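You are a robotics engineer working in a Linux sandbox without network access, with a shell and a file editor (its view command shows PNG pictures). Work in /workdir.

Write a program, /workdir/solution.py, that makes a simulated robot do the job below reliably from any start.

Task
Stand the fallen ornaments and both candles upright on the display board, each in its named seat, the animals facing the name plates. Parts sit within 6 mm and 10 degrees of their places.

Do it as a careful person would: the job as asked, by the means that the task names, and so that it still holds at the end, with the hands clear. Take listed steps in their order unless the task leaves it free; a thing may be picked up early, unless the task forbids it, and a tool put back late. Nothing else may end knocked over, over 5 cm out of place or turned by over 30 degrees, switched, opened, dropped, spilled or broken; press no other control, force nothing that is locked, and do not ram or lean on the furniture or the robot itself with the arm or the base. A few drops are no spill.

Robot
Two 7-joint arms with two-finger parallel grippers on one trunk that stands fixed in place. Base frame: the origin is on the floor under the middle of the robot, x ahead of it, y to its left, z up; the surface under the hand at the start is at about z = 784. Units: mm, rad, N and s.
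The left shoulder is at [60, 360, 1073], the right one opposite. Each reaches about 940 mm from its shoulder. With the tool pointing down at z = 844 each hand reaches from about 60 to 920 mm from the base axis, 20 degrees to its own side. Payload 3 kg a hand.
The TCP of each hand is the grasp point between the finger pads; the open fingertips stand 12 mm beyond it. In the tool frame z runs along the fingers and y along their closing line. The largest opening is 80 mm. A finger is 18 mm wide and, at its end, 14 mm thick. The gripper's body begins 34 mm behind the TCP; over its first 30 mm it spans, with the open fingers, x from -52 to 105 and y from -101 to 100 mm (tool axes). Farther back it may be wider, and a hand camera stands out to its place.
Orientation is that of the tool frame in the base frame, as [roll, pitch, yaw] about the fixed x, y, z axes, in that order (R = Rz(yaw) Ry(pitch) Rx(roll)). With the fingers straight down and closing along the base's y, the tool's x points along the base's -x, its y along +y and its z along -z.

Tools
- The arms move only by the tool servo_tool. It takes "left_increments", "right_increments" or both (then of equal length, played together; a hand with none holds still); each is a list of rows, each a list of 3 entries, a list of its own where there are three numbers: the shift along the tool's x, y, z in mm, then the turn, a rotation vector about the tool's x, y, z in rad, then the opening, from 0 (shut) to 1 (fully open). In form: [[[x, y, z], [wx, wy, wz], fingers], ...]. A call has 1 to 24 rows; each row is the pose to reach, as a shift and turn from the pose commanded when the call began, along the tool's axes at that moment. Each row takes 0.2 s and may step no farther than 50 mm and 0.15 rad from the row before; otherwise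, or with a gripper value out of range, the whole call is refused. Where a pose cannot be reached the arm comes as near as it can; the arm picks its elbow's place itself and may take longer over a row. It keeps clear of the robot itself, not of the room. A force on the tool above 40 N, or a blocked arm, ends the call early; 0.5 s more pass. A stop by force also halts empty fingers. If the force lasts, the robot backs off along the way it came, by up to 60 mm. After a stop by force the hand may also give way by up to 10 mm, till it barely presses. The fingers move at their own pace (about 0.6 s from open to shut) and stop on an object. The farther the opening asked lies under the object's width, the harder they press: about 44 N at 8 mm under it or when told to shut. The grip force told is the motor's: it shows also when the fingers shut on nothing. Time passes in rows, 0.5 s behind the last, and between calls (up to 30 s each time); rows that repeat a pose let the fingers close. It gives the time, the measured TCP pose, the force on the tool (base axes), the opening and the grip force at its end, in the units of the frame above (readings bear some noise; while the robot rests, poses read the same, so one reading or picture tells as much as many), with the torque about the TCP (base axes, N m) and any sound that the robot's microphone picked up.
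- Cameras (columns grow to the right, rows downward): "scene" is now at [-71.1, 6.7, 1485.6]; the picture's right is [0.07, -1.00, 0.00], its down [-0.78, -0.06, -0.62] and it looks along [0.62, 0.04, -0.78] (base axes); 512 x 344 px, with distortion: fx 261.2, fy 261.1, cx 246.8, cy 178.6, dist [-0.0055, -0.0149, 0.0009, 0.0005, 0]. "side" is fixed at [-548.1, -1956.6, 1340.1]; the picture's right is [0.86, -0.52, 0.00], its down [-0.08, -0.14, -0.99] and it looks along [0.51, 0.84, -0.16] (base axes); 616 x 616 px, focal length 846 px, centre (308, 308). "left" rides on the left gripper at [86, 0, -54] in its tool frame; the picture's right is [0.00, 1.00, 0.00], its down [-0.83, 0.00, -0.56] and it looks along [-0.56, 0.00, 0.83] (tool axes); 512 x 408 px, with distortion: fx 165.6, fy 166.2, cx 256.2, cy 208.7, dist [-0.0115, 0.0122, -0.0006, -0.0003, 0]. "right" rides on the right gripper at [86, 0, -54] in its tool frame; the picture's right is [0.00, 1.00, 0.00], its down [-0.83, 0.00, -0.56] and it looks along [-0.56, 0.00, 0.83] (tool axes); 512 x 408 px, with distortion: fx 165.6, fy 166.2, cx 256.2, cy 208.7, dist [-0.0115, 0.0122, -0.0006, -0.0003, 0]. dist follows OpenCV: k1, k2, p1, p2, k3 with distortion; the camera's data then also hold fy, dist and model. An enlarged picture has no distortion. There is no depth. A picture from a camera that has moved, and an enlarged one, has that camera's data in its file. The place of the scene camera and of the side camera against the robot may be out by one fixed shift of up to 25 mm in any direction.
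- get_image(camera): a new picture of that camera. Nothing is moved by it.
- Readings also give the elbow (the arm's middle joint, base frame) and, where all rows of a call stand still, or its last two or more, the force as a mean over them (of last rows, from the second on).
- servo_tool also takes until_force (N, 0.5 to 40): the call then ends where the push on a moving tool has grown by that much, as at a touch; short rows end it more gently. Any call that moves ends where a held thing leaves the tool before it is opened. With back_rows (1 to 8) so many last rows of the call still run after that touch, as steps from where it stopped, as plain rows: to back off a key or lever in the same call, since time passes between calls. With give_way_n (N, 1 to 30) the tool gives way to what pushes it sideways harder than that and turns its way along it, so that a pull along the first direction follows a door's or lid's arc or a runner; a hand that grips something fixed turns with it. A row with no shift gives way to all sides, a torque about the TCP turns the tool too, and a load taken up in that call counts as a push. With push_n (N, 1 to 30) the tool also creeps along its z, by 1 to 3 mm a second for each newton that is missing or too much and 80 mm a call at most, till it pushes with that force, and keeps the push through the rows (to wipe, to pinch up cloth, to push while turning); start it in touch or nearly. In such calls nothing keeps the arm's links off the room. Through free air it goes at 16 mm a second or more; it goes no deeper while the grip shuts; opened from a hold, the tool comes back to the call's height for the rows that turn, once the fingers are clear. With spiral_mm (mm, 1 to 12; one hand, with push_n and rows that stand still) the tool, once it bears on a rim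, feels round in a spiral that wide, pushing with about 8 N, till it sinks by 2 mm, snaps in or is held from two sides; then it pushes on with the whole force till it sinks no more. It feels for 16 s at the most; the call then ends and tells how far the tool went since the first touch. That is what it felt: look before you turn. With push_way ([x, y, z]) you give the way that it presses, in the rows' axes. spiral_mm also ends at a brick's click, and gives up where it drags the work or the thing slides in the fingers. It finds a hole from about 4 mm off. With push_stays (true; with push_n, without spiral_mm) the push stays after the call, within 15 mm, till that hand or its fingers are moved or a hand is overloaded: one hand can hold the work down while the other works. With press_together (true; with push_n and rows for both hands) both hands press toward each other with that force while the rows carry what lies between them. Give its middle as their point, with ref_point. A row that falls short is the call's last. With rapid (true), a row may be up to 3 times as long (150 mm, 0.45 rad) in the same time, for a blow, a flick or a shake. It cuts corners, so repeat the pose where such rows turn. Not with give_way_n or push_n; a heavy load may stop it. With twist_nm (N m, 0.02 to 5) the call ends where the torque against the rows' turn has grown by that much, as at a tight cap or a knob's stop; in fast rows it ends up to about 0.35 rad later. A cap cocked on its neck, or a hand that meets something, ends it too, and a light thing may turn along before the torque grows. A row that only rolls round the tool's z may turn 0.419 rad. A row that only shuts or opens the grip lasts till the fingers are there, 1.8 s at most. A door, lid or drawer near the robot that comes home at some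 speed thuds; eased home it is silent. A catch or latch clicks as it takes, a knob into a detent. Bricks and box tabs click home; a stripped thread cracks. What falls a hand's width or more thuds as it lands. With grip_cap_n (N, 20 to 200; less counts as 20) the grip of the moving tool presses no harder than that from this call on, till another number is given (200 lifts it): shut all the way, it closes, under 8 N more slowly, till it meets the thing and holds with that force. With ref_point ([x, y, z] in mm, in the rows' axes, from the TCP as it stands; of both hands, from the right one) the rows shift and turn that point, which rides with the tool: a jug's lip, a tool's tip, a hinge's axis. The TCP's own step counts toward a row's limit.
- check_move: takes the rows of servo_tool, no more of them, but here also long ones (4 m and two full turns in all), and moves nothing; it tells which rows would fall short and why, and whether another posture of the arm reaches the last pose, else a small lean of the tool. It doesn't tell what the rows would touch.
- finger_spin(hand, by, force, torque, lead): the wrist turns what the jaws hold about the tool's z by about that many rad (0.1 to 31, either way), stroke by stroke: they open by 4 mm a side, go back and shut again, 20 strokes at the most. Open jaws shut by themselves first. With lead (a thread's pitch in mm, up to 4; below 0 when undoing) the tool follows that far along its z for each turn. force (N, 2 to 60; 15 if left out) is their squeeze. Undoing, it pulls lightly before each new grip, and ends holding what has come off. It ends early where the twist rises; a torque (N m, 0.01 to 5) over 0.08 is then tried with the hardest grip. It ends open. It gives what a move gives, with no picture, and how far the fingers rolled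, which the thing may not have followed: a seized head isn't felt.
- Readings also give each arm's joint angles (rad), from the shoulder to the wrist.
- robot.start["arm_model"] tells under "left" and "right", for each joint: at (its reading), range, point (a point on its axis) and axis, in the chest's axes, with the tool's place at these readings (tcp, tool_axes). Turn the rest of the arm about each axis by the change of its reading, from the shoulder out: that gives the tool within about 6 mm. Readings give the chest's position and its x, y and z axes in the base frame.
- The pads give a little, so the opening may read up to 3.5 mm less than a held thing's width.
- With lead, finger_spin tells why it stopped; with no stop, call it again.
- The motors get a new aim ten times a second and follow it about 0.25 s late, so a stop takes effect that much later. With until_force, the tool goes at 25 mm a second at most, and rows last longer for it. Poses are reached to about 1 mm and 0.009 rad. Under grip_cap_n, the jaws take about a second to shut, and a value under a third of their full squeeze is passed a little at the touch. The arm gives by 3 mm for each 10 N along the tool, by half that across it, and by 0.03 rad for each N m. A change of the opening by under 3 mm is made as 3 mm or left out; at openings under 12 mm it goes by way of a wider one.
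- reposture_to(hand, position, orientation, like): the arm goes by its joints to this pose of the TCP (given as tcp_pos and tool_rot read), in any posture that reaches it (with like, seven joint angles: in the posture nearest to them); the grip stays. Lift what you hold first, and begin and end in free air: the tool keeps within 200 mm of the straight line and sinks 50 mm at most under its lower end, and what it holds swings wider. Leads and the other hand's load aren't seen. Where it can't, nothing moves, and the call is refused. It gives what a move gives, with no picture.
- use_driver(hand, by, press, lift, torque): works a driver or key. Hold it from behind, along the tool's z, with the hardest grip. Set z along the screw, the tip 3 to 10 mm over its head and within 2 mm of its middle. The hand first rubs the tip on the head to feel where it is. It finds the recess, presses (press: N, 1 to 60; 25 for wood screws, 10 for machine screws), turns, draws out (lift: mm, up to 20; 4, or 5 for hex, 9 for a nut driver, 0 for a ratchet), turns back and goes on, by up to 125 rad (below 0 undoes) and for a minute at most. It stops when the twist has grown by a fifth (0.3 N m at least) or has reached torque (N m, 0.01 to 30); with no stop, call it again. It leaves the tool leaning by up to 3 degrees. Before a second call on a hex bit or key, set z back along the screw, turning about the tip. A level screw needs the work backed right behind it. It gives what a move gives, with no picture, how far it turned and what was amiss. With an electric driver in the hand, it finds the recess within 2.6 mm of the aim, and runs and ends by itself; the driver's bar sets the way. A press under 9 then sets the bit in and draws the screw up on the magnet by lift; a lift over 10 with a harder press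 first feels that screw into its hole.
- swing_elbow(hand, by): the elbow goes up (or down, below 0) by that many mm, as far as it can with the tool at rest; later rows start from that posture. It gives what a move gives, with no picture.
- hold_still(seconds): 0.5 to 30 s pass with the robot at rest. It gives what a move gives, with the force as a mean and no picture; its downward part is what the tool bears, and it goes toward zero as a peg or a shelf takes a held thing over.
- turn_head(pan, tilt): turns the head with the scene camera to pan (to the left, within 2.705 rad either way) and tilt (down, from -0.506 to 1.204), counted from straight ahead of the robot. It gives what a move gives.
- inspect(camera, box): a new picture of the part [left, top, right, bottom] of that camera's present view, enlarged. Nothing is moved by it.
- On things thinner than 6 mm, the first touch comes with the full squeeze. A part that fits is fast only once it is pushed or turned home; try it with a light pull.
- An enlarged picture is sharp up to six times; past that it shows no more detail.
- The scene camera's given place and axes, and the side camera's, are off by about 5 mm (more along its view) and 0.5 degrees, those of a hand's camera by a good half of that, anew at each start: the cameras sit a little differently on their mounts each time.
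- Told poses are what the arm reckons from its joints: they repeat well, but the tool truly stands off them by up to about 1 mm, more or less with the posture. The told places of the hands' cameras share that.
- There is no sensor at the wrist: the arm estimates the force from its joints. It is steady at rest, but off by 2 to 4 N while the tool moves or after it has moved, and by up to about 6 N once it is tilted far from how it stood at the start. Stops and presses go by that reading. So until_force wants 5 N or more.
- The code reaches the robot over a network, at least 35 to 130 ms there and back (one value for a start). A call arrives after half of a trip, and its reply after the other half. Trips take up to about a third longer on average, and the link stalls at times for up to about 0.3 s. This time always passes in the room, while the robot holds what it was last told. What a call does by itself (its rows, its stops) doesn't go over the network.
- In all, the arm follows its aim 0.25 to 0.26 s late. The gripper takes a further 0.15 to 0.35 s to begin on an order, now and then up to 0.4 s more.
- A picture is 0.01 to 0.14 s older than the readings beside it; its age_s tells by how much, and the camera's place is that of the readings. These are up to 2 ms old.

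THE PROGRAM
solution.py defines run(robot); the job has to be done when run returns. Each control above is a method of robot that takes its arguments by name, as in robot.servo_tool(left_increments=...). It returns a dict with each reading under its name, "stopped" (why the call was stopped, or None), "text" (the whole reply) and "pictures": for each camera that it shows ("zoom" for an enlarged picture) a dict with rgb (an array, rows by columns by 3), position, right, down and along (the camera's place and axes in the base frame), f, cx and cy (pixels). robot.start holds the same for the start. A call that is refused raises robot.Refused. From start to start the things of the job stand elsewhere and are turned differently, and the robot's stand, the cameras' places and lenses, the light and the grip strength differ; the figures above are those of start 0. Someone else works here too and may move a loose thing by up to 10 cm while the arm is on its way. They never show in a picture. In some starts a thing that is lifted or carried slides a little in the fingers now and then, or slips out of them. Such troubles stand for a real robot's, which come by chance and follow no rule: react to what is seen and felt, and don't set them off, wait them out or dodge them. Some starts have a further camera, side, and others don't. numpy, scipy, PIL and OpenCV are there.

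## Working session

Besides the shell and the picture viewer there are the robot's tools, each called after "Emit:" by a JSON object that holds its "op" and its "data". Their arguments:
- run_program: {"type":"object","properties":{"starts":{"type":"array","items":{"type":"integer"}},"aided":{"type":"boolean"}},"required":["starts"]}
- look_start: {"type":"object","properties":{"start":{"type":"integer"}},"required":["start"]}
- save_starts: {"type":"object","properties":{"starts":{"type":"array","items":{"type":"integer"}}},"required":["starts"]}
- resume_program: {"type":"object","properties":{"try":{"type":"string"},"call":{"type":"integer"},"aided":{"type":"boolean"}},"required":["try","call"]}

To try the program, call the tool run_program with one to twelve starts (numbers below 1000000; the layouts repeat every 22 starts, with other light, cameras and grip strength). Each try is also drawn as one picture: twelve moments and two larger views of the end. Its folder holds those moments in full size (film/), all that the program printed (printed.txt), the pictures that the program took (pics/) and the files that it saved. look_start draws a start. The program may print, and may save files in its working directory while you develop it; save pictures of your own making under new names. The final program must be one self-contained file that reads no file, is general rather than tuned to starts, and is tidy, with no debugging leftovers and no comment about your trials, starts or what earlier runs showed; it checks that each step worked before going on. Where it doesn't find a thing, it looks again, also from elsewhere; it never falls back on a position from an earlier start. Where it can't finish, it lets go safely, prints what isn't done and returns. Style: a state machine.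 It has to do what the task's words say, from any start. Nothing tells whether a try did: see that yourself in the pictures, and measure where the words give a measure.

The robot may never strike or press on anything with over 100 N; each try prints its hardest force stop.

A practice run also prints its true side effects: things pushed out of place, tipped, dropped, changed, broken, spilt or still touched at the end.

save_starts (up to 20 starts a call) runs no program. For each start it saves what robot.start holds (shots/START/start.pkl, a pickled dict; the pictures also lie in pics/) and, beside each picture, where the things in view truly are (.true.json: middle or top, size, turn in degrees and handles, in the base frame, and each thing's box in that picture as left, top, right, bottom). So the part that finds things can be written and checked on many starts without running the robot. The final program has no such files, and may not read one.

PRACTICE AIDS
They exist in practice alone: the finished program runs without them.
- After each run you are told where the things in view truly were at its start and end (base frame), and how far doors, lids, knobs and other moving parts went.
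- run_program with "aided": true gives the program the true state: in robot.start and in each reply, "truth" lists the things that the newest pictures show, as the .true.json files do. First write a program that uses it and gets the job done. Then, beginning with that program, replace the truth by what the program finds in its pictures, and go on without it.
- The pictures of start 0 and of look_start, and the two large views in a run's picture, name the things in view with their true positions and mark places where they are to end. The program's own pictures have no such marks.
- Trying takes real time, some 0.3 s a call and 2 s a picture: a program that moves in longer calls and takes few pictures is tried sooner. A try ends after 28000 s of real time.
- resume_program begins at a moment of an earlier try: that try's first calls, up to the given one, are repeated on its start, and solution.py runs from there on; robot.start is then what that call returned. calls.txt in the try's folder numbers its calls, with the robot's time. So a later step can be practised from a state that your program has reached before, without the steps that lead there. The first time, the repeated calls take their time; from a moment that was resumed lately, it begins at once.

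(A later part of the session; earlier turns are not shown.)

View /workdir/viz/m.png

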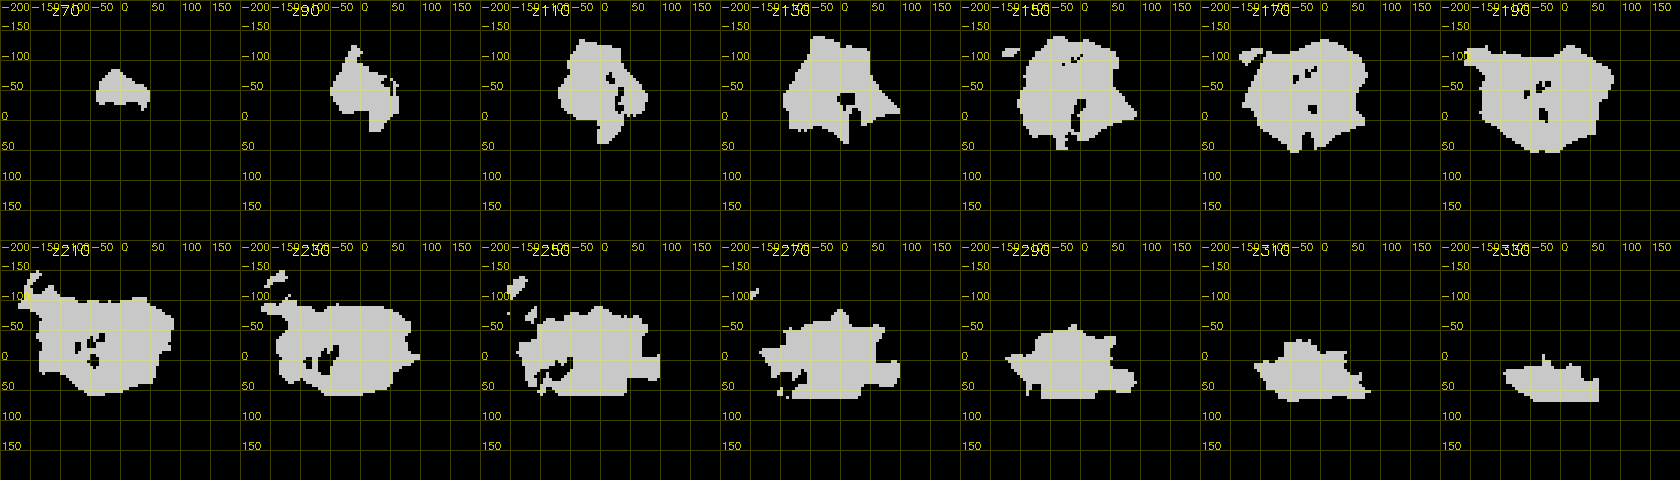

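```bash
cd /workdir; mkdir -p src; cat > src/10_geometry.py <<'E'
import itertools
import math

import cv2
import numpy as np
from scipy import ndimage
from scipy.sparse.csgraph import dijkstra
from scipy.spatial.distance import cdist
from scipy.spatial.transform import Rotation


class Trouble(Exception):
    """A step did not work; the state machine recovers and looks again."""


# ------------------------------------------------------------------ geometry

DEG = math.pi / 180
X, Y, Z = np.eye(3)
HANDS = ("left", "right")


def unit(v):
    v = np.asarray(v, float)
    return v / np.linalg.norm(v, axis=-1, keepdims=True)


def turn(axis, degrees):
    return Rotation.from_rotvec(np.asarray(axis, float) * degrees * DEG).as_matrix()


def rotvec(matrix):
    return Rotation.from_matrix(matrix).as_rotvec()


def pose(rotation=None, position=(0, 0, 0)):
    result = np.eye(4)
    if rotation is not None:
        result[:3, :3] = rotation
    result[:3, 3] = position
    return result


def inverse(frame):
    return np.linalg.inv(frame)


def apply(frames, points):
    """Points (n, 3) or one point through one frame or a stack of frames."""
    points = np.asarray(points, float)
    moved = np.atleast_2d(points) @ np.swapaxes(frames[..., :3, :3], -1, -2) + frames[..., None, :3, 3]
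    return moved[..., 0, :] if points.ndim == 1 else moved


def shifted(frame, shift):
    """The frame moved along the base axes."""
    return pose(None, shift) @ frame


def backed(tool, distance):
    """The tool drawn back along its fingers."""
    return tool @ pose(None, (0, 0, -distance))


def twist(change):
    """A small motion from a shift and a rotation vector."""
    return pose(Rotation.from_rotvec(change[3:]).as_matrix(), change[:3])


def difference(a, b, at=(0, 0, 0)):
    """Distance in mm (of the point 'at') and angle in degrees between two frames."""
    angle = np.linalg.norm(rotvec(a[:3, :3].T @ b[:3, :3])) / DEG
    return float(np.linalg.norm(apply(a, at) - apply(b, at))), float(angle)


def between(a, b, count):
    """Frames along the straight way from a to b, without a itself."""
    step = inverse(a) @ b
    change = np.r_[step[:3, 3], rotvec(step[:3, :3])]
    return np.array([a @ twist(change * k / count) for k in range(1, count + 1)])


def tool_pose(position, approach, closing):
    z = unit(approach)
    y = unit(closing - z * np.dot(closing, z))
    return pose(np.column_stack([np.cross(y, z), y, z]), position)


def hanging(position, yaw=0, lean=0):
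    """The tool pointing down, turned about the vertical and leant toward its camera."""
    return pose(turn(Z, yaw) @ turn(Y, 180 - lean), position)


class Boxes:
    """Oriented boxes, each given as (frame, lower corner, upper corner)."""

    def __init__(self, boxes):
        self.boxes = [(frame, np.array(low, float), np.array(high, float)) for frame, low, high in boxes]
        self.axes = np.hstack([frame[:3, :3] for frame, _, _ in self.boxes])
        self.offset = np.hstack([apply(frame, (low + high) / 2) @ frame[:3, :3] for frame, low, high in self.boxes])
        self.half = np.array([(high - low) / 2 for _, low, high in self.boxes])

    def distance(self, points):
        """Signed distance of each point to the nearest box."""
        out = np.abs(points @ self.axes - self.offset).reshape(points.shape[:-1] + self.half.shape) - self.half
        deepest = np.maximum(np.maximum(out[..., 0], out[..., 1]), out[..., 2])
        out = np.maximum(out, 0)
        return (np.sqrt(np.einsum("...i,...i->...", out, out)) + np.minimum(deepest, 0)).min(-1)

    def corners(self):
        return [apply(frame, list(itertools.product(*zip(low, high)))) for frame, low, high in self.boxes]

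    def edge_points(self, spacing):
        points = []
        for frame, low, high in self.boxes:
            counts = np.ceil((high - low) / spacing).astype(int) + 1
            grid = np.array(list(itertools.product(*map(np.linspace, low, high, counts))))
            points.append(apply(frame, grid[((grid == low) | (grid == high)).sum(1) >= 2]))
        return np.vstack(points)

    def moved(self, frame):
        return [(frame @ own, low, high) for own, low, high in self.boxes]


def move_balls(frames, balls):
    centres = apply(frames, balls[:, :3])
    return np.concatenate([centres, np.broadcast_to(balls[:, 3:], centres.shape[:-1] + (1,))], -1)


def ball_gaps(moving, fixed):
    """Least gap between each set of moving balls (n, k, 4) and the fixed balls (m, 4)."""
    flat = moving.reshape(-1, 4)
    gaps = (cdist(flat[:, :3], fixed[:, :3]) - fixed[:, 3]).min(1) - flat[:, 3]
    return gaps.reshape(moving.shape[:2]).min(1)
E
cat > src/30_arm.py <<'E'


# ------------------------------------------------------- the robot's own body

OPENING = 80.0
PAD_MIDDLE = 3.0
WRIST_BALLS = np.array([(0, 0, -135, 46), (0, 0, -175, 46), (0, 0, -210, 47), (42, 55, -140, 30),
                        (42, -55, -140, 30), (0, 80, -120, 16), (0, -80, -120, 16)], float)


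class Gripper:
    """The hand's outline in its tool frame, for one opening."""

    known = {}

    def __init__(self, opening):
        half, same = opening / 2, np.eye(4)
        fingers = [(side, low, high) for side in (same, pose(turn(Z, 180))) for low, high in (
            ((-9, half, -7), (9, half + 14, 12)),
            ((-10, half + 5, -15), (10, half + 20, -7)),
            ((-12, half + 6, -34), (12, half + 27, -15)))]
        palm = [(same, (-20, -101, -46), (20, 101, -34))]
        body = [(same, (-25, -102, -114), (25, 102, -46)),
                (same, (-53, -16, -84), (-25, 16, -41)),
                (pose(turn(Y, -34), (90.5, 0, -64.5)), (-12.5, -16, -16), (12.5, 16, 16)),
                (pose(turn(Y, -21), (52, 0, -82)), (-30, -7, -7), (30, 7, 7))]
        self.in_view = Boxes(fingers + palm).corners()
        self.boxes = Boxes(fingers + palm + body)
        self.points = np.pad(self.boxes.edge_points(26), ((0, 0), (0, 1)))
        self.fine_points = np.pad(self.boxes.edge_points(6), ((0, 0), (0, 1)))

    @classmethod
    def at(cls, opening):
        opening = round(float(np.clip(opening, 0, OPENING)))
        if opening not in cls.known:
            cls.known[opening] = cls(opening)
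        return cls.known[opening]


class Obstacles:
    """Boxes and balls that a hand, its arm and its load have to keep clear of."""

    def __init__(self, boxes, balls):
        self.boxes = Boxes(boxes)
        self.balls = np.vstack(list(balls) + [[(0, 0, -1e4, 0)]])

    def near(self, balls, reach=60):
        centres, radii = balls[..., :3].reshape(-1, 3), balls[..., 3:].reshape(-1, 1)
        low, high = (centres - radii).min(0) - reach, (centres + radii).max(0) + reach
        inside = ((self.balls[:, :3] + self.balls[:, 3:] > low) & (self.balls[:, :3] - self.balls[:, 3:] < high)).all(1)
        inside[-1] = True
        return self.balls[inside]

    def ball_gap(self, balls):
        """Clearance of each set of balls (n, k, 4)."""
        to_boxes = (self.boxes.distance(balls[..., :3]) - balls[..., 3]).min(1)
        return np.minimum(to_boxes, ball_gaps(balls, self.near(balls)))

    def hand_gap(self, tools, opening):
        """Clearance of the gripper and its wrist at each tool pose (n, 4, 4)."""
        gripper = Gripper.at(opening)
        points = move_balls(tools, gripper.points)
        near = self.near(points)
        to_balls = (gripper.boxes.distance(apply(inverse(tools), near[:, :3])) - near[:, 3]).min(1)
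        to_boxes = self.boxes.distance(points[..., :3]).min(1)
        return np.minimum(np.minimum(to_balls, to_boxes), self.ball_gap(move_balls(tools, WRIST_BALLS)))


class Arm:
    """Kinematics and rough outline of one arm, from the robot's arm model."""

    REST = np.array([0, -0.3, 0, 2.2, 0, 1.2, -0.4])
    STIFFNESS = np.array([0.05, 0.1, 0.6, 0, 0.1, 0, 0.02])

    def __init__(self, model, chest):
        self.at = np.array(model["at"])
        self.low, self.high = np.array(model["range"]).T
        self.points = apply(chest, model["point"])
        self.axes = unit(model["axis"]) @ chest[:3, :3].T
        self.tool = chest @ pose(Rotation.from_matrix(np.array(model["tool_axes"]).T).as_matrix(), model["tcp"])
        self.cross = np.array([np.cross(np.eye(3), axis) for axis in self.axes])
        self.shoulder = self.points[1]
        self.column = np.array([(*(self.shoulder - Z * drop), radius)
                                for drop, radius in ((0, 125), (110, 70), (190, 75), (270, 100))])
        upper, elbow, wrist = self.points[2], self.points[3], self.points[4]
        back = self.axes[4] * np.sign(self.axes[4] @ (elbow - wrist))
        inward = -self.axes[5] * np.sign(self.shoulder[1])
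        balls = [(2, self.shoulder + (upper - self.shoulder) * t, 66) for t in (0.45, 0.75)]
        balls += [(3, elbow + self.axes[3] * side, 62) for side in (-50, 50)]
        balls += [(4, wrist + back * along + inward * side, radius) for along, side, radius in (
            (330, 0, 62), (270, 0, 60), (215, 15, 60), (165, 60, 50), (115, 82, 44), (65, 88, 46),
            (0, 78, 55), (0, 30, 56), (0, 0, 54))]
        self.link = np.array([link for link, _, _ in balls])
        self.balls = np.array([(*centre, radius) for _, centre, radius in balls])

    def links(self, joints):
        """Motion of each link from the model's posture: (n, 7, 4, 4) for joints (n, 7)."""
        angle = (joints - self.at)[..., None, None]
        steps = np.zeros(joints.shape + (4, 4))
        steps[..., :3, :3] = np.eye(3) + np.sin(angle) * self.cross + (1 - np.cos(angle)) * (self.cross @ self.cross)
        steps[..., :3, 3] = self.points - np.einsum("nkij,kj->nki", steps[..., :3, :3], self.points)
        steps[..., 3, 3] = 1
        for k in range(1, 7):
            steps[:, k] = steps[:, k - 1] @ steps[:, k]
        return steps

    def outline(self, joints):
        """Tool poses and the balls of the links."""
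        links = self.links(joints)
        own = links[:, self.link]
        balls = np.tile(self.balls, (len(joints), 1, 1))
        balls[..., :3] = np.einsum("nkij,kj->nki", own[..., :3, :3], self.balls[:, :3]) + own[..., :3, 3]
        return links[:, 6] @ self.tool, balls

    def refine(self, tools, joints, rounds, relax):
        """Damped least squares from the given joints; returns the joints and which of them arrived."""
        joints = joints.copy()
        for k in range(rounds):
            links = self.links(joints)
            now = links[:, 6] @ self.tool
            error = np.hstack([(tools[:, :3, 3] - now[:, :3, 3]) / 300,
                               rotvec(tools[:, :3, :3] @ np.swapaxes(now[:, :3, :3], 1, 2))])
            axes = np.einsum("nkij,kj->nki", links[..., :3, :3], self.axes)
            points = np.einsum("nkij,kj->nki", links[..., :3, :3], self.points) + links[..., :3, 3]
            jacobian = np.concatenate([np.cross(axes, now[:, None, :3, 3] - points) / 300, axes], 2)
            pull = np.zeros_like(joints)
            if relax and k < rounds - 6:
                pull = 0.6 * self.STIFFNESS * (self.REST - joints)
                pull += np.maximum(0, self.low + 0.4 - joints) - np.maximum(0, joints - self.high + 0.4)
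            rest = error - np.einsum("nki,nk->ni", jacobian, pull)
            solved = np.linalg.solve(np.swapaxes(jacobian, 1, 2) @ jacobian + 1e-3 * np.eye(6), rest[..., None])
            step = pull + (jacobian @ solved)[..., 0]
            step *= np.minimum(1, 0.5 / np.maximum(np.abs(step).max(1, keepdims=True), 1e-9))
            joints = np.clip(joints + step, self.low + 0.08, self.high - 0.08)
        return joints, np.linalg.norm(error, axis=1) < 0.003

    def postures(self, tools):
        """Several postures for each tool pose (n, k, 7) and their costs (n, k), infinite where there is none."""
        seeds = np.array([(0, 0.1, 0, 2.0, q5, 1.2, q7) for q5 in (-1.2, 1.2) for q7 in (-2.6, -0.8, 1.0)])
        seeds = np.tile(seeds, (len(tools), 1, 1))
        wrist = apply(tools, (0, 0, -200)) - self.shoulder
        seeds[..., 0] = np.arctan2(wrist[:, 1], wrist[:, 0])[:, None] * self.axes[0, 2]
        joints, found = self.refine(np.repeat(tools, seeds.shape[1], 0), seeds.reshape(-1, 7), 32, True)
        return joints.reshape(seeds.shape), np.where(found, self.awkwardness(joints), np.inf).reshape(seeds.shape[:2])

    def awkwardness(self, joints):
        slack = np.minimum(joints - self.low, self.high - joints)
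        stretched = np.maximum(0, 0.9 - joints[..., 3])
        return ((self.STIFFNESS * (joints - self.REST) ** 2).sum(-1)
                + 20 * (np.maximum(0, 0.4 - slack) ** 2).sum(-1) + 20 * stretched ** 2)

    def follow(self, joints, tools):
        """Joints along a run of tool poses, or None where the arm cannot follow."""
        path, found = self.refine(tools, np.tile(joints, (len(tools), 1)), 14, False)
        return path if found.all() else None
E
cat > src/40_hand.py <<'E'


# -------------------------------------------------------------------- motion

TRAVEL_MARGIN = 22.0
TOUCH_N = 7.0
GRIP_N = 35.0


class Hand:
    """One arm with its gripper: readings, planned travel and guarded straight moves."""

    def __init__(self, cell, name):
        start = cell.robot.start
        self.cell, self.name = cell, name
        self.arm = Arm(start["arm_model"][name], pose(np.array(start["chest axes"]).T, start["chest position"]))
        self.fingers = min(1.0, start[name + "_width"] / OPENING)
        self.load = None
        self.load_pose = None
        self.random = np.random.default_rng(0)

    def reading(self, key):
        return self.cell.readings[f"{self.name}_{key}"]

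    @property
    def tool(self):
        return pose(Rotation.from_euler("xyz", self.reading("tool_rot")).as_matrix(), self.reading("tcp_pos"))

    @property
    def joints(self):
        return np.array(self.reading("joint angles"))

    @property
    def width(self):
        return self.reading("width")

    @property
    def other(self):
        return self.cell.hands[HANDS[1 - HANDS.index(self.name)]]

    def load_balls(self):
        return move_balls(self.load_pose, self.load.shape.balls) if self.load else None

    def solid(self, joints=None, opening=None, gripper=True):
        """Boxes and balls of this arm, as an obstacle to the other one."""
        tools, links = self.arm.outline((self.joints if joints is None else joints)[None])
        balls = [links[0], self.arm.column, move_balls(tools[0], WRIST_BALLS)]
        if not gripper:
            return [], balls
        if self.load:
            balls.append(move_balls(tools[0], self.load_balls()))
        return Gripper.at(self.width if opening is None else opening).boxes.moved(tools[0]), balls

    def gap(self, joints, obstacles, opening, load=None):
        """Clearance of the whole arm and of a load (balls in the tool frame) at each posture."""
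        tools, links = self.arm.outline(joints)
        gap = np.minimum(obstacles.hand_gap(tools, opening), obstacles.ball_gap(links))
        gap = np.minimum(gap, ball_gaps(move_balls(tools, Gripper.at(opening).points[::3]), self.arm.column))
        if load is not None:
            load = move_balls(tools, load)
            own = [ball_gaps(one[None], np.vstack([arm[:-4], self.arm.column]))[0] for one, arm in zip(load, links)]
            gap = np.minimum(gap, np.minimum(obstacles.ball_gap(load), own))
        return gap

    def way_free(self, a, b, obstacles, margin):
        joints = np.linspace(a, b, int(np.abs(b - a).max() / 0.045) + 2)
        load = self.load_balls()
        return all(self.gap(part, obstacles, self.width, load).min() >= margin
                   for part in (joints[2::5], joints) if len(part))

    def find_way(self, goal, obstacles):
        """Postures to pass on a clear way to the goal: a lazily checked road map."""
        start, load = self.joints, self.load_balls()
        ends = self.gap(np.array([start, goal]), obstacles, self.width, load)
        margin = min(TRAVEL_MARGIN, ends.min() - 0.25 * abs(ends.min()) - 1)
        if self.way_free(start, goal, obstacles, margin):
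            return [goal]
        tools = self.arm.outline(np.array([start, goal]))[0]
        raised = np.array([shifted(tool, shift) for tool in tools for shift in (
            (0, 0, 60), (0, 0, 140), (-80, 0, 60), (-160, 0, 140), (0, 0, 260))])
        raised, found = self.arm.refine(raised, np.repeat([start, goal], 5, 0), 14, False)
        for count, spread in ((60, 0.2), (160, 0.4), (300, 0.7)):
            mix = self.random.random((count, 1))
            nodes = start + (goal - start) * mix + self.random.normal(0, spread, (count, 7))
            nodes[:, 1] -= self.random.random(count) * 0.5
            nodes = np.vstack([raised[found], np.clip(nodes, self.arm.low + 0.15, self.arm.high - 0.15)])
            nodes = np.vstack([start, goal, nodes[self.gap(nodes, obstacles, self.width, load) > margin + 3]])
            height = self.arm.outline(nodes)[0][:, 2, 3]
            length = cdist(*[nodes * (1.5, 1.5, 1, 1.2, 0.7, 0.7, 0.4)] * 2) + 0.25
            length += np.maximum(height[:, None], height[None]) / 1000 - height.min() / 1000
            checked = set()
            for _ in range(120):
                total, before = dijkstra(length, indices=0, return_predecessors=True)
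                if not np.isfinite(total[1]):
                    break
                way = [1]
                while way[0] != 0:
                    way.insert(0, before[way[0]])
                for a, b in zip(way, way[1:]):
                    if (a, b) not in checked and not self.way_free(nodes[a], nodes[b], obstacles, margin):
                        length[a, b] = length[b, a] = 0
                        break
                    checked.add((a, b))
                else:
                    return list(nodes[way[1:]])
        raise Trouble(f"no clear way for the {self.name} hand")

    def hops(self, a, b):
        """Splits a way in joint space until the tool stays near the straight line of each piece."""
        places = self.arm.outline(np.linspace(a, b, 11))[0][:, :3, 3]
        astray = np.linalg.norm(places - np.linspace(places[0], places[-1], 11), axis=1).max()
        if astray < 130 and places[:, 2].min() > places[[0, -1], 2].min() - 30:
            return [b]
        return self.hops(a, (a + b) / 2) + self.hops((a + b) / 2, b)

    def travel(self, goal, tool=None, obstacles=None):
        """Goes through free air to a posture."""
        way = [self.joints] + self.find_way(goal, obstacles or self.cell.obstacles(self))
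        stops = [hop for a, b in zip(way, way[1:]) for hop in self.hops(a, b)]
        tools = self.arm.outline(np.array(stops))[0]
        if tool is not None:
            tools[-1] = tool
        for joints, target in zip(stops, tools):
            reply = self.cell.call("reposture_to", hand=self.name, position=target[:3, 3].tolist(), like=joints.tolist(),
                                   orientation=Rotation.from_matrix(target[:3, :3]).as_euler("xyz").tolist())
            self.check(reply)
            if difference(self.tool, target)[0] > 8:
                raise Trouble(f"the {self.name} hand did not arrive")

    def check(self, reply):
        if self.load and self.width < 0.5 * self.load.shape.least_width:
            raise Trouble(f"the {self.load.name} slipped out of the {self.name} hand")
        if reply["stopped"]:
            raise Trouble(reply["stopped"])

    def line(self, target, step=25.0, touch=None):
        """Moves straight to the target. With touch (N) it ends at a touch, and then returns True."""
        options = {"until_force": touch} if touch else {}
        while True:
            change = inverse(self.tool) @ target
            shift, spin = change[:3, 3], rotvec(change[:3, :3])
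            count = max(1, math.ceil(max(np.linalg.norm(shift) / step, np.linalg.norm(spin) / 0.1)))
            rows = [[(shift * k / count).tolist(), (spin * k / count).tolist(), self.fingers]
                    for k in range(1, min(count, 24) + 1)]
            reply = self.cell.call("servo_tool", **{self.name + "_increments": rows}, **options)
            if touch and "as much as was asked" in (reply["stopped"] or ""):
                self.check({"stopped": None})
                return True
            self.check(reply)
            if count <= 24:
                break
        distance, angle = difference(self.tool, target)
        if distance > 6 or angle > 3:
            raise Trouble(f"the {self.name} hand fell short")
        return False

    def settle(self, target):
        """Moves straight to the target and takes out the error that remains."""
        for _ in range(3):
            distance, angle = difference(self.tool, target)
            if distance < 0.35 and angle < 0.25:
                break
            self.line(target)

    def open(self, opening):
        self.fingers = float(np.clip(opening / OPENING, 0, 1))
        for _ in range(3):
            if abs(self.width - self.fingers * OPENING) > 2:
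                self.cell.call("servo_tool", **{self.name + "_increments": [[[0, 0, 0], [0, 0, 0], self.fingers]]})

    def shut(self):
        self.fingers = 0.0
        for _ in range(3):
            self.cell.call("servo_tool", grip_cap_n=GRIP_N, **{self.name + "_increments": [[[0, 0, 0], [0, 0, 0], 0.0]]})
            if self.reading("gripper_force") > 0.5 * GRIP_N:
                break
        return self.width
E
python3 - <<'E'
import pickle,pprint
new,P=pickle.load(open('/workdir/tools/shapes1.pkl','rb'))
for n in ('lion','panda','rhino','tiger'): print(n,new[n])
E
```

```text
lion [('ochre', 0, [(-26.9, 0.0, 37.3, 10.8), (9.7, 0.0, 38.1, 13.6), (-35.1, 0.0, 39.8, 4.0)]), ('brown', 0, [(23.6, -0.0, 45.4, 15.6)]), ('ochre', 0, [(35.7, -0.0, 46.5, 9.1), (45.9, -0.0, 42.3, 4.8)]), ('ochre', 1, [(-28.8, 9.9, 29.1, 5.4), (-28.4, 9.8, 4.8, 3.9)]), ('ochre', 1, [(13.7, 9.6, 30.0, 5.4), (13.7, 9.2, 4.7, 3.9)]), ('ochre', 0, [(-37.8, -0.0, 42.3, 1.5), (-48.8, -0.0, 21.8, 2.5)])]
panda [('white', 0, [(-28.5, 0.0, 35.0, 15.4), (-5.8, 0.0, 35.9, 16.2)]), ('black', 0, [(6.3, -0.0, 35.4, 16.8)]), ('white', 0, [(28.8, 0.0, 40.4, 12.9), (39.3, 0.0, 37.3, 6.3), (24.0, 0.0, 40.0, 11.0)]), ('black', 1, [(28.6, 8.1, 53.1, 3.3)]), ('black', 1, [(-32.0, 9.4, 23.9, 6.8), (-32.4, 9.2, 6.6, 5.4)]), ('black', 1, [(6.5, 9.6, 28.0, 7.5), (6.1, 9.8, 6.1, 5.2)]), ('black', 0, [(-24.0, -0.0, 28.2, 9.8), (-0.0, -0.0, 28.2, 9.7)])]
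rhino [('slate', 0, [(-29.7, 0.0, 36.9, 16.2), (6.6, 0.0, 37.1, 17.3)]), ('slate', 0, [(19.3, 0.0, 36.5, 12.6), (41.6, -0.0, 28.8, 7.4)]), ('slate', 0, [(44.3, -0.0, 34.9, 3.4), (50.3, -0.0, 48.7, 0.9)]), ('slate', 1, [(23.7, 6.5, 50.7, 1.8)]), ('slate', 1, [(-32.4, 11.0, 30.6, 8.5), (-32.6, 11.3, 7.1, 5.7)]), ('slate', 1, [(7.4, 10.9, 31.0, 8.6), (7.5, 11.0, 6.8, 5.8)]), ('slate', 0, [(-45.6, -0.0, 42.2, 2.0), (-49.7, -0.0, 28.3, 1.8)])]
tiger [('orange', 0, [(-32.1, -0.0, 40.2, 12.5), (10.0, 0.0, 37.4, 14.0)]), ('orange', 1, [(15.7, 5.1, 50.6, 6.9), (15.0, 9.0, 33.0, 7.0)]), ('orange', 0, [(24.8, 0.0, 38.5, 13.5), (41.7, 0.0, 40.7, 10.3)]), ('orange', 0, [(49.5, 0.0, 41.4, 13.4), (62.0, -0.0, 35.2, 6.2)]), ('orange', 1, [(41.6, 12.2, 56.3, 3.4), (44.2, 8.0, 50.0, 3.6)]), ('orange', 1, [(14.7, 9.0, 32.9, 6.7), (19.3, 8.8, 5.0, 3.7)]), ('orange', 1, [(19.7, 8.6, 4.0, 4.1), (24.3, 8.3, 3.0, 2.8)]), ('orange', 0, [(-33.1, 7.6, 38.0, 8.9), (-26.3, 9.3, 21.1, 5.8)]), ('orange', 0, [(-26.9, 10.0, 20.9, 4.5), (-33.9, 9.5, 13.9, 3.5), (-33.4, 10.2, 3.8, 4.5)]), ('orange', 0, [(-33.0, 9.9, 3.8, 4.2), (-26.7, 9.5, 2.8, 4.0)]), ('orange', 0, [(-33.7, -8.2, 37.9, 10.4), (-30.3, -9.6, 22.7, 5.5)]), ('orange', 0, [(-30.4, -9.8, 22.2, 4.4), (-39.7, -10.7, 13.9, 3.3), (-38.4, -10.0, 3.9, 3.9)]), ('orange', 0, [(-38.3, -9.7, 4.1, 4.1), (-31.8, -10.1, 3.7, 3.0)]), ('orange', 0, [(-44.0, -0.0, 44.9, 2.8), (-51.1, 0.0, 38.2, 2.7)]), ('orange', 0, [(-51.0, -0.0, 38.0, 2.4), (-57.7, 0.0, 18.3, 2.4)]), ('orange', 0, [(-57.3, 0.0, 17.7, 2.1), (-68.5, 0.0, 13.2, 2.2)])]
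```

```bash
cd /workdir; ls -la . src dev tools runs; wc -l src/*.py tools/*.py dev/*.py
```

```text
.:
total 48
drwxr-xr-x 10 agent agent 4096 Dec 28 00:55 .
drwxr-xr-x 22 root  root  4096 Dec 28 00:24 ..
drwxr-xr-x  2 agent agent 4096 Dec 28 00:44 dev
drwxr-xr-x  2 agent agent 4096 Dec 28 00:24 pics
drwxr-xr-x  7 agent agent 4096 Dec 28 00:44 runs
drwxr-xr-x 42 agent agent 4096 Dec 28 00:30 shots
-rw-r--r--  1 agent agent 7179 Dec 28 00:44 solution.py
drwxr-xr-x  2 agent agent 4096 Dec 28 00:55 src
drwxr-xr-x  3 agent agent 4096 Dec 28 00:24 start0
drwxr-xr-x  2 agent agent 4096 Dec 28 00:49 tools
drwxr-xr-x  2 agent agent 4096 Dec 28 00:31 viz

dev:
total 28
drwxr-xr-x  2 agent agent 4096 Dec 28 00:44 .
drwxr-xr-x 10 agent agent 4096 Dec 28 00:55 ..
-rw-r--r--  1 agent agent 3120 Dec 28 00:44 base.py
-rw-r--r--  1 agent agent  831 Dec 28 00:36 e1.py
-rw-r--r--  1 agent agent 1010 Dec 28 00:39 e2.py
-rw-r--r--  1 agent agent 1315 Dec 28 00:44 e3.py
-rw-r--r--  1 agent agent 2744 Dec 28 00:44 kin.py

runs:
total 28
drwxr-xr-x  7 agent agent 4096 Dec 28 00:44 .
drwxr-xr-x 10 agent agent 4096 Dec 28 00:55 ..
drwxr-xr-x  3 agent agent 4096 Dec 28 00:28 002_start1
drwxr-xr-x  4 agent agent 4096 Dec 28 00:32 004_start0
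drwxr-xr-x  4 agent agent 4096 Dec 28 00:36 005_start0
drwxr-xr-x  4 agent agent 4096 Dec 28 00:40 006_start0
drwxr-xr-x  4 agent agent 4096 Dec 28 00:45 007_start0

src:
total 40
drwxr-xr-x  2 agent agent 4096 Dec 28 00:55 .
drwxr-xr-x 10 agent agent 4096 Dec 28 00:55 ..
-rw-r--r--  1 agent agent 4593 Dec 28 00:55 10_geometry.py
-rw-r--r--  1 agent agent 8223 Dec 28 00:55 30_arm.py
-rw-r--r--  1 agent agent 8529 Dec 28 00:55 40_hand.py

tools:
total 48
drwxr-xr-x  2 agent agent 4096 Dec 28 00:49 .
drwxr-xr-x 10 agent agent 4096 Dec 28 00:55 ..
-rw-r--r--  1 agent agent 3423 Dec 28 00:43 ba.py
-rw-r--r--  1 agent agent 1712 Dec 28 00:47 cam.py
-rw-r--r--  1 agent agent 6357 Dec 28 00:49 fitlib.py
-rw-r--r--  1 agent agent  902 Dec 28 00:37 grid.py
-rw-r--r--  1 agent agent  325 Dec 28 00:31 mont.py
-rw-r--r--  1 agent agent 1998 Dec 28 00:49 shapes0.py
-rw-r--r--  1 agent agent 5187 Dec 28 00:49 shapes1.pkl
-rw-r--r--  1 agent agent  645 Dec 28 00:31 summ.py
  134 src/10_geometry.py
  155 src/30_arm.py
  177 src/40_hand.py
   52 tools/ba.py
   29 tools/cam.py
   97 tools/fitlib.py
   14 tools/grid.py
    8 tools/mont.py
   17 tools/shapes0.py
   12 tools/summ.py
   58 dev/base.py
   20 dev/e1.py
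   16 dev/e2.py
   18 dev/e3.py
   47 dev/kin.py
  854 total
```

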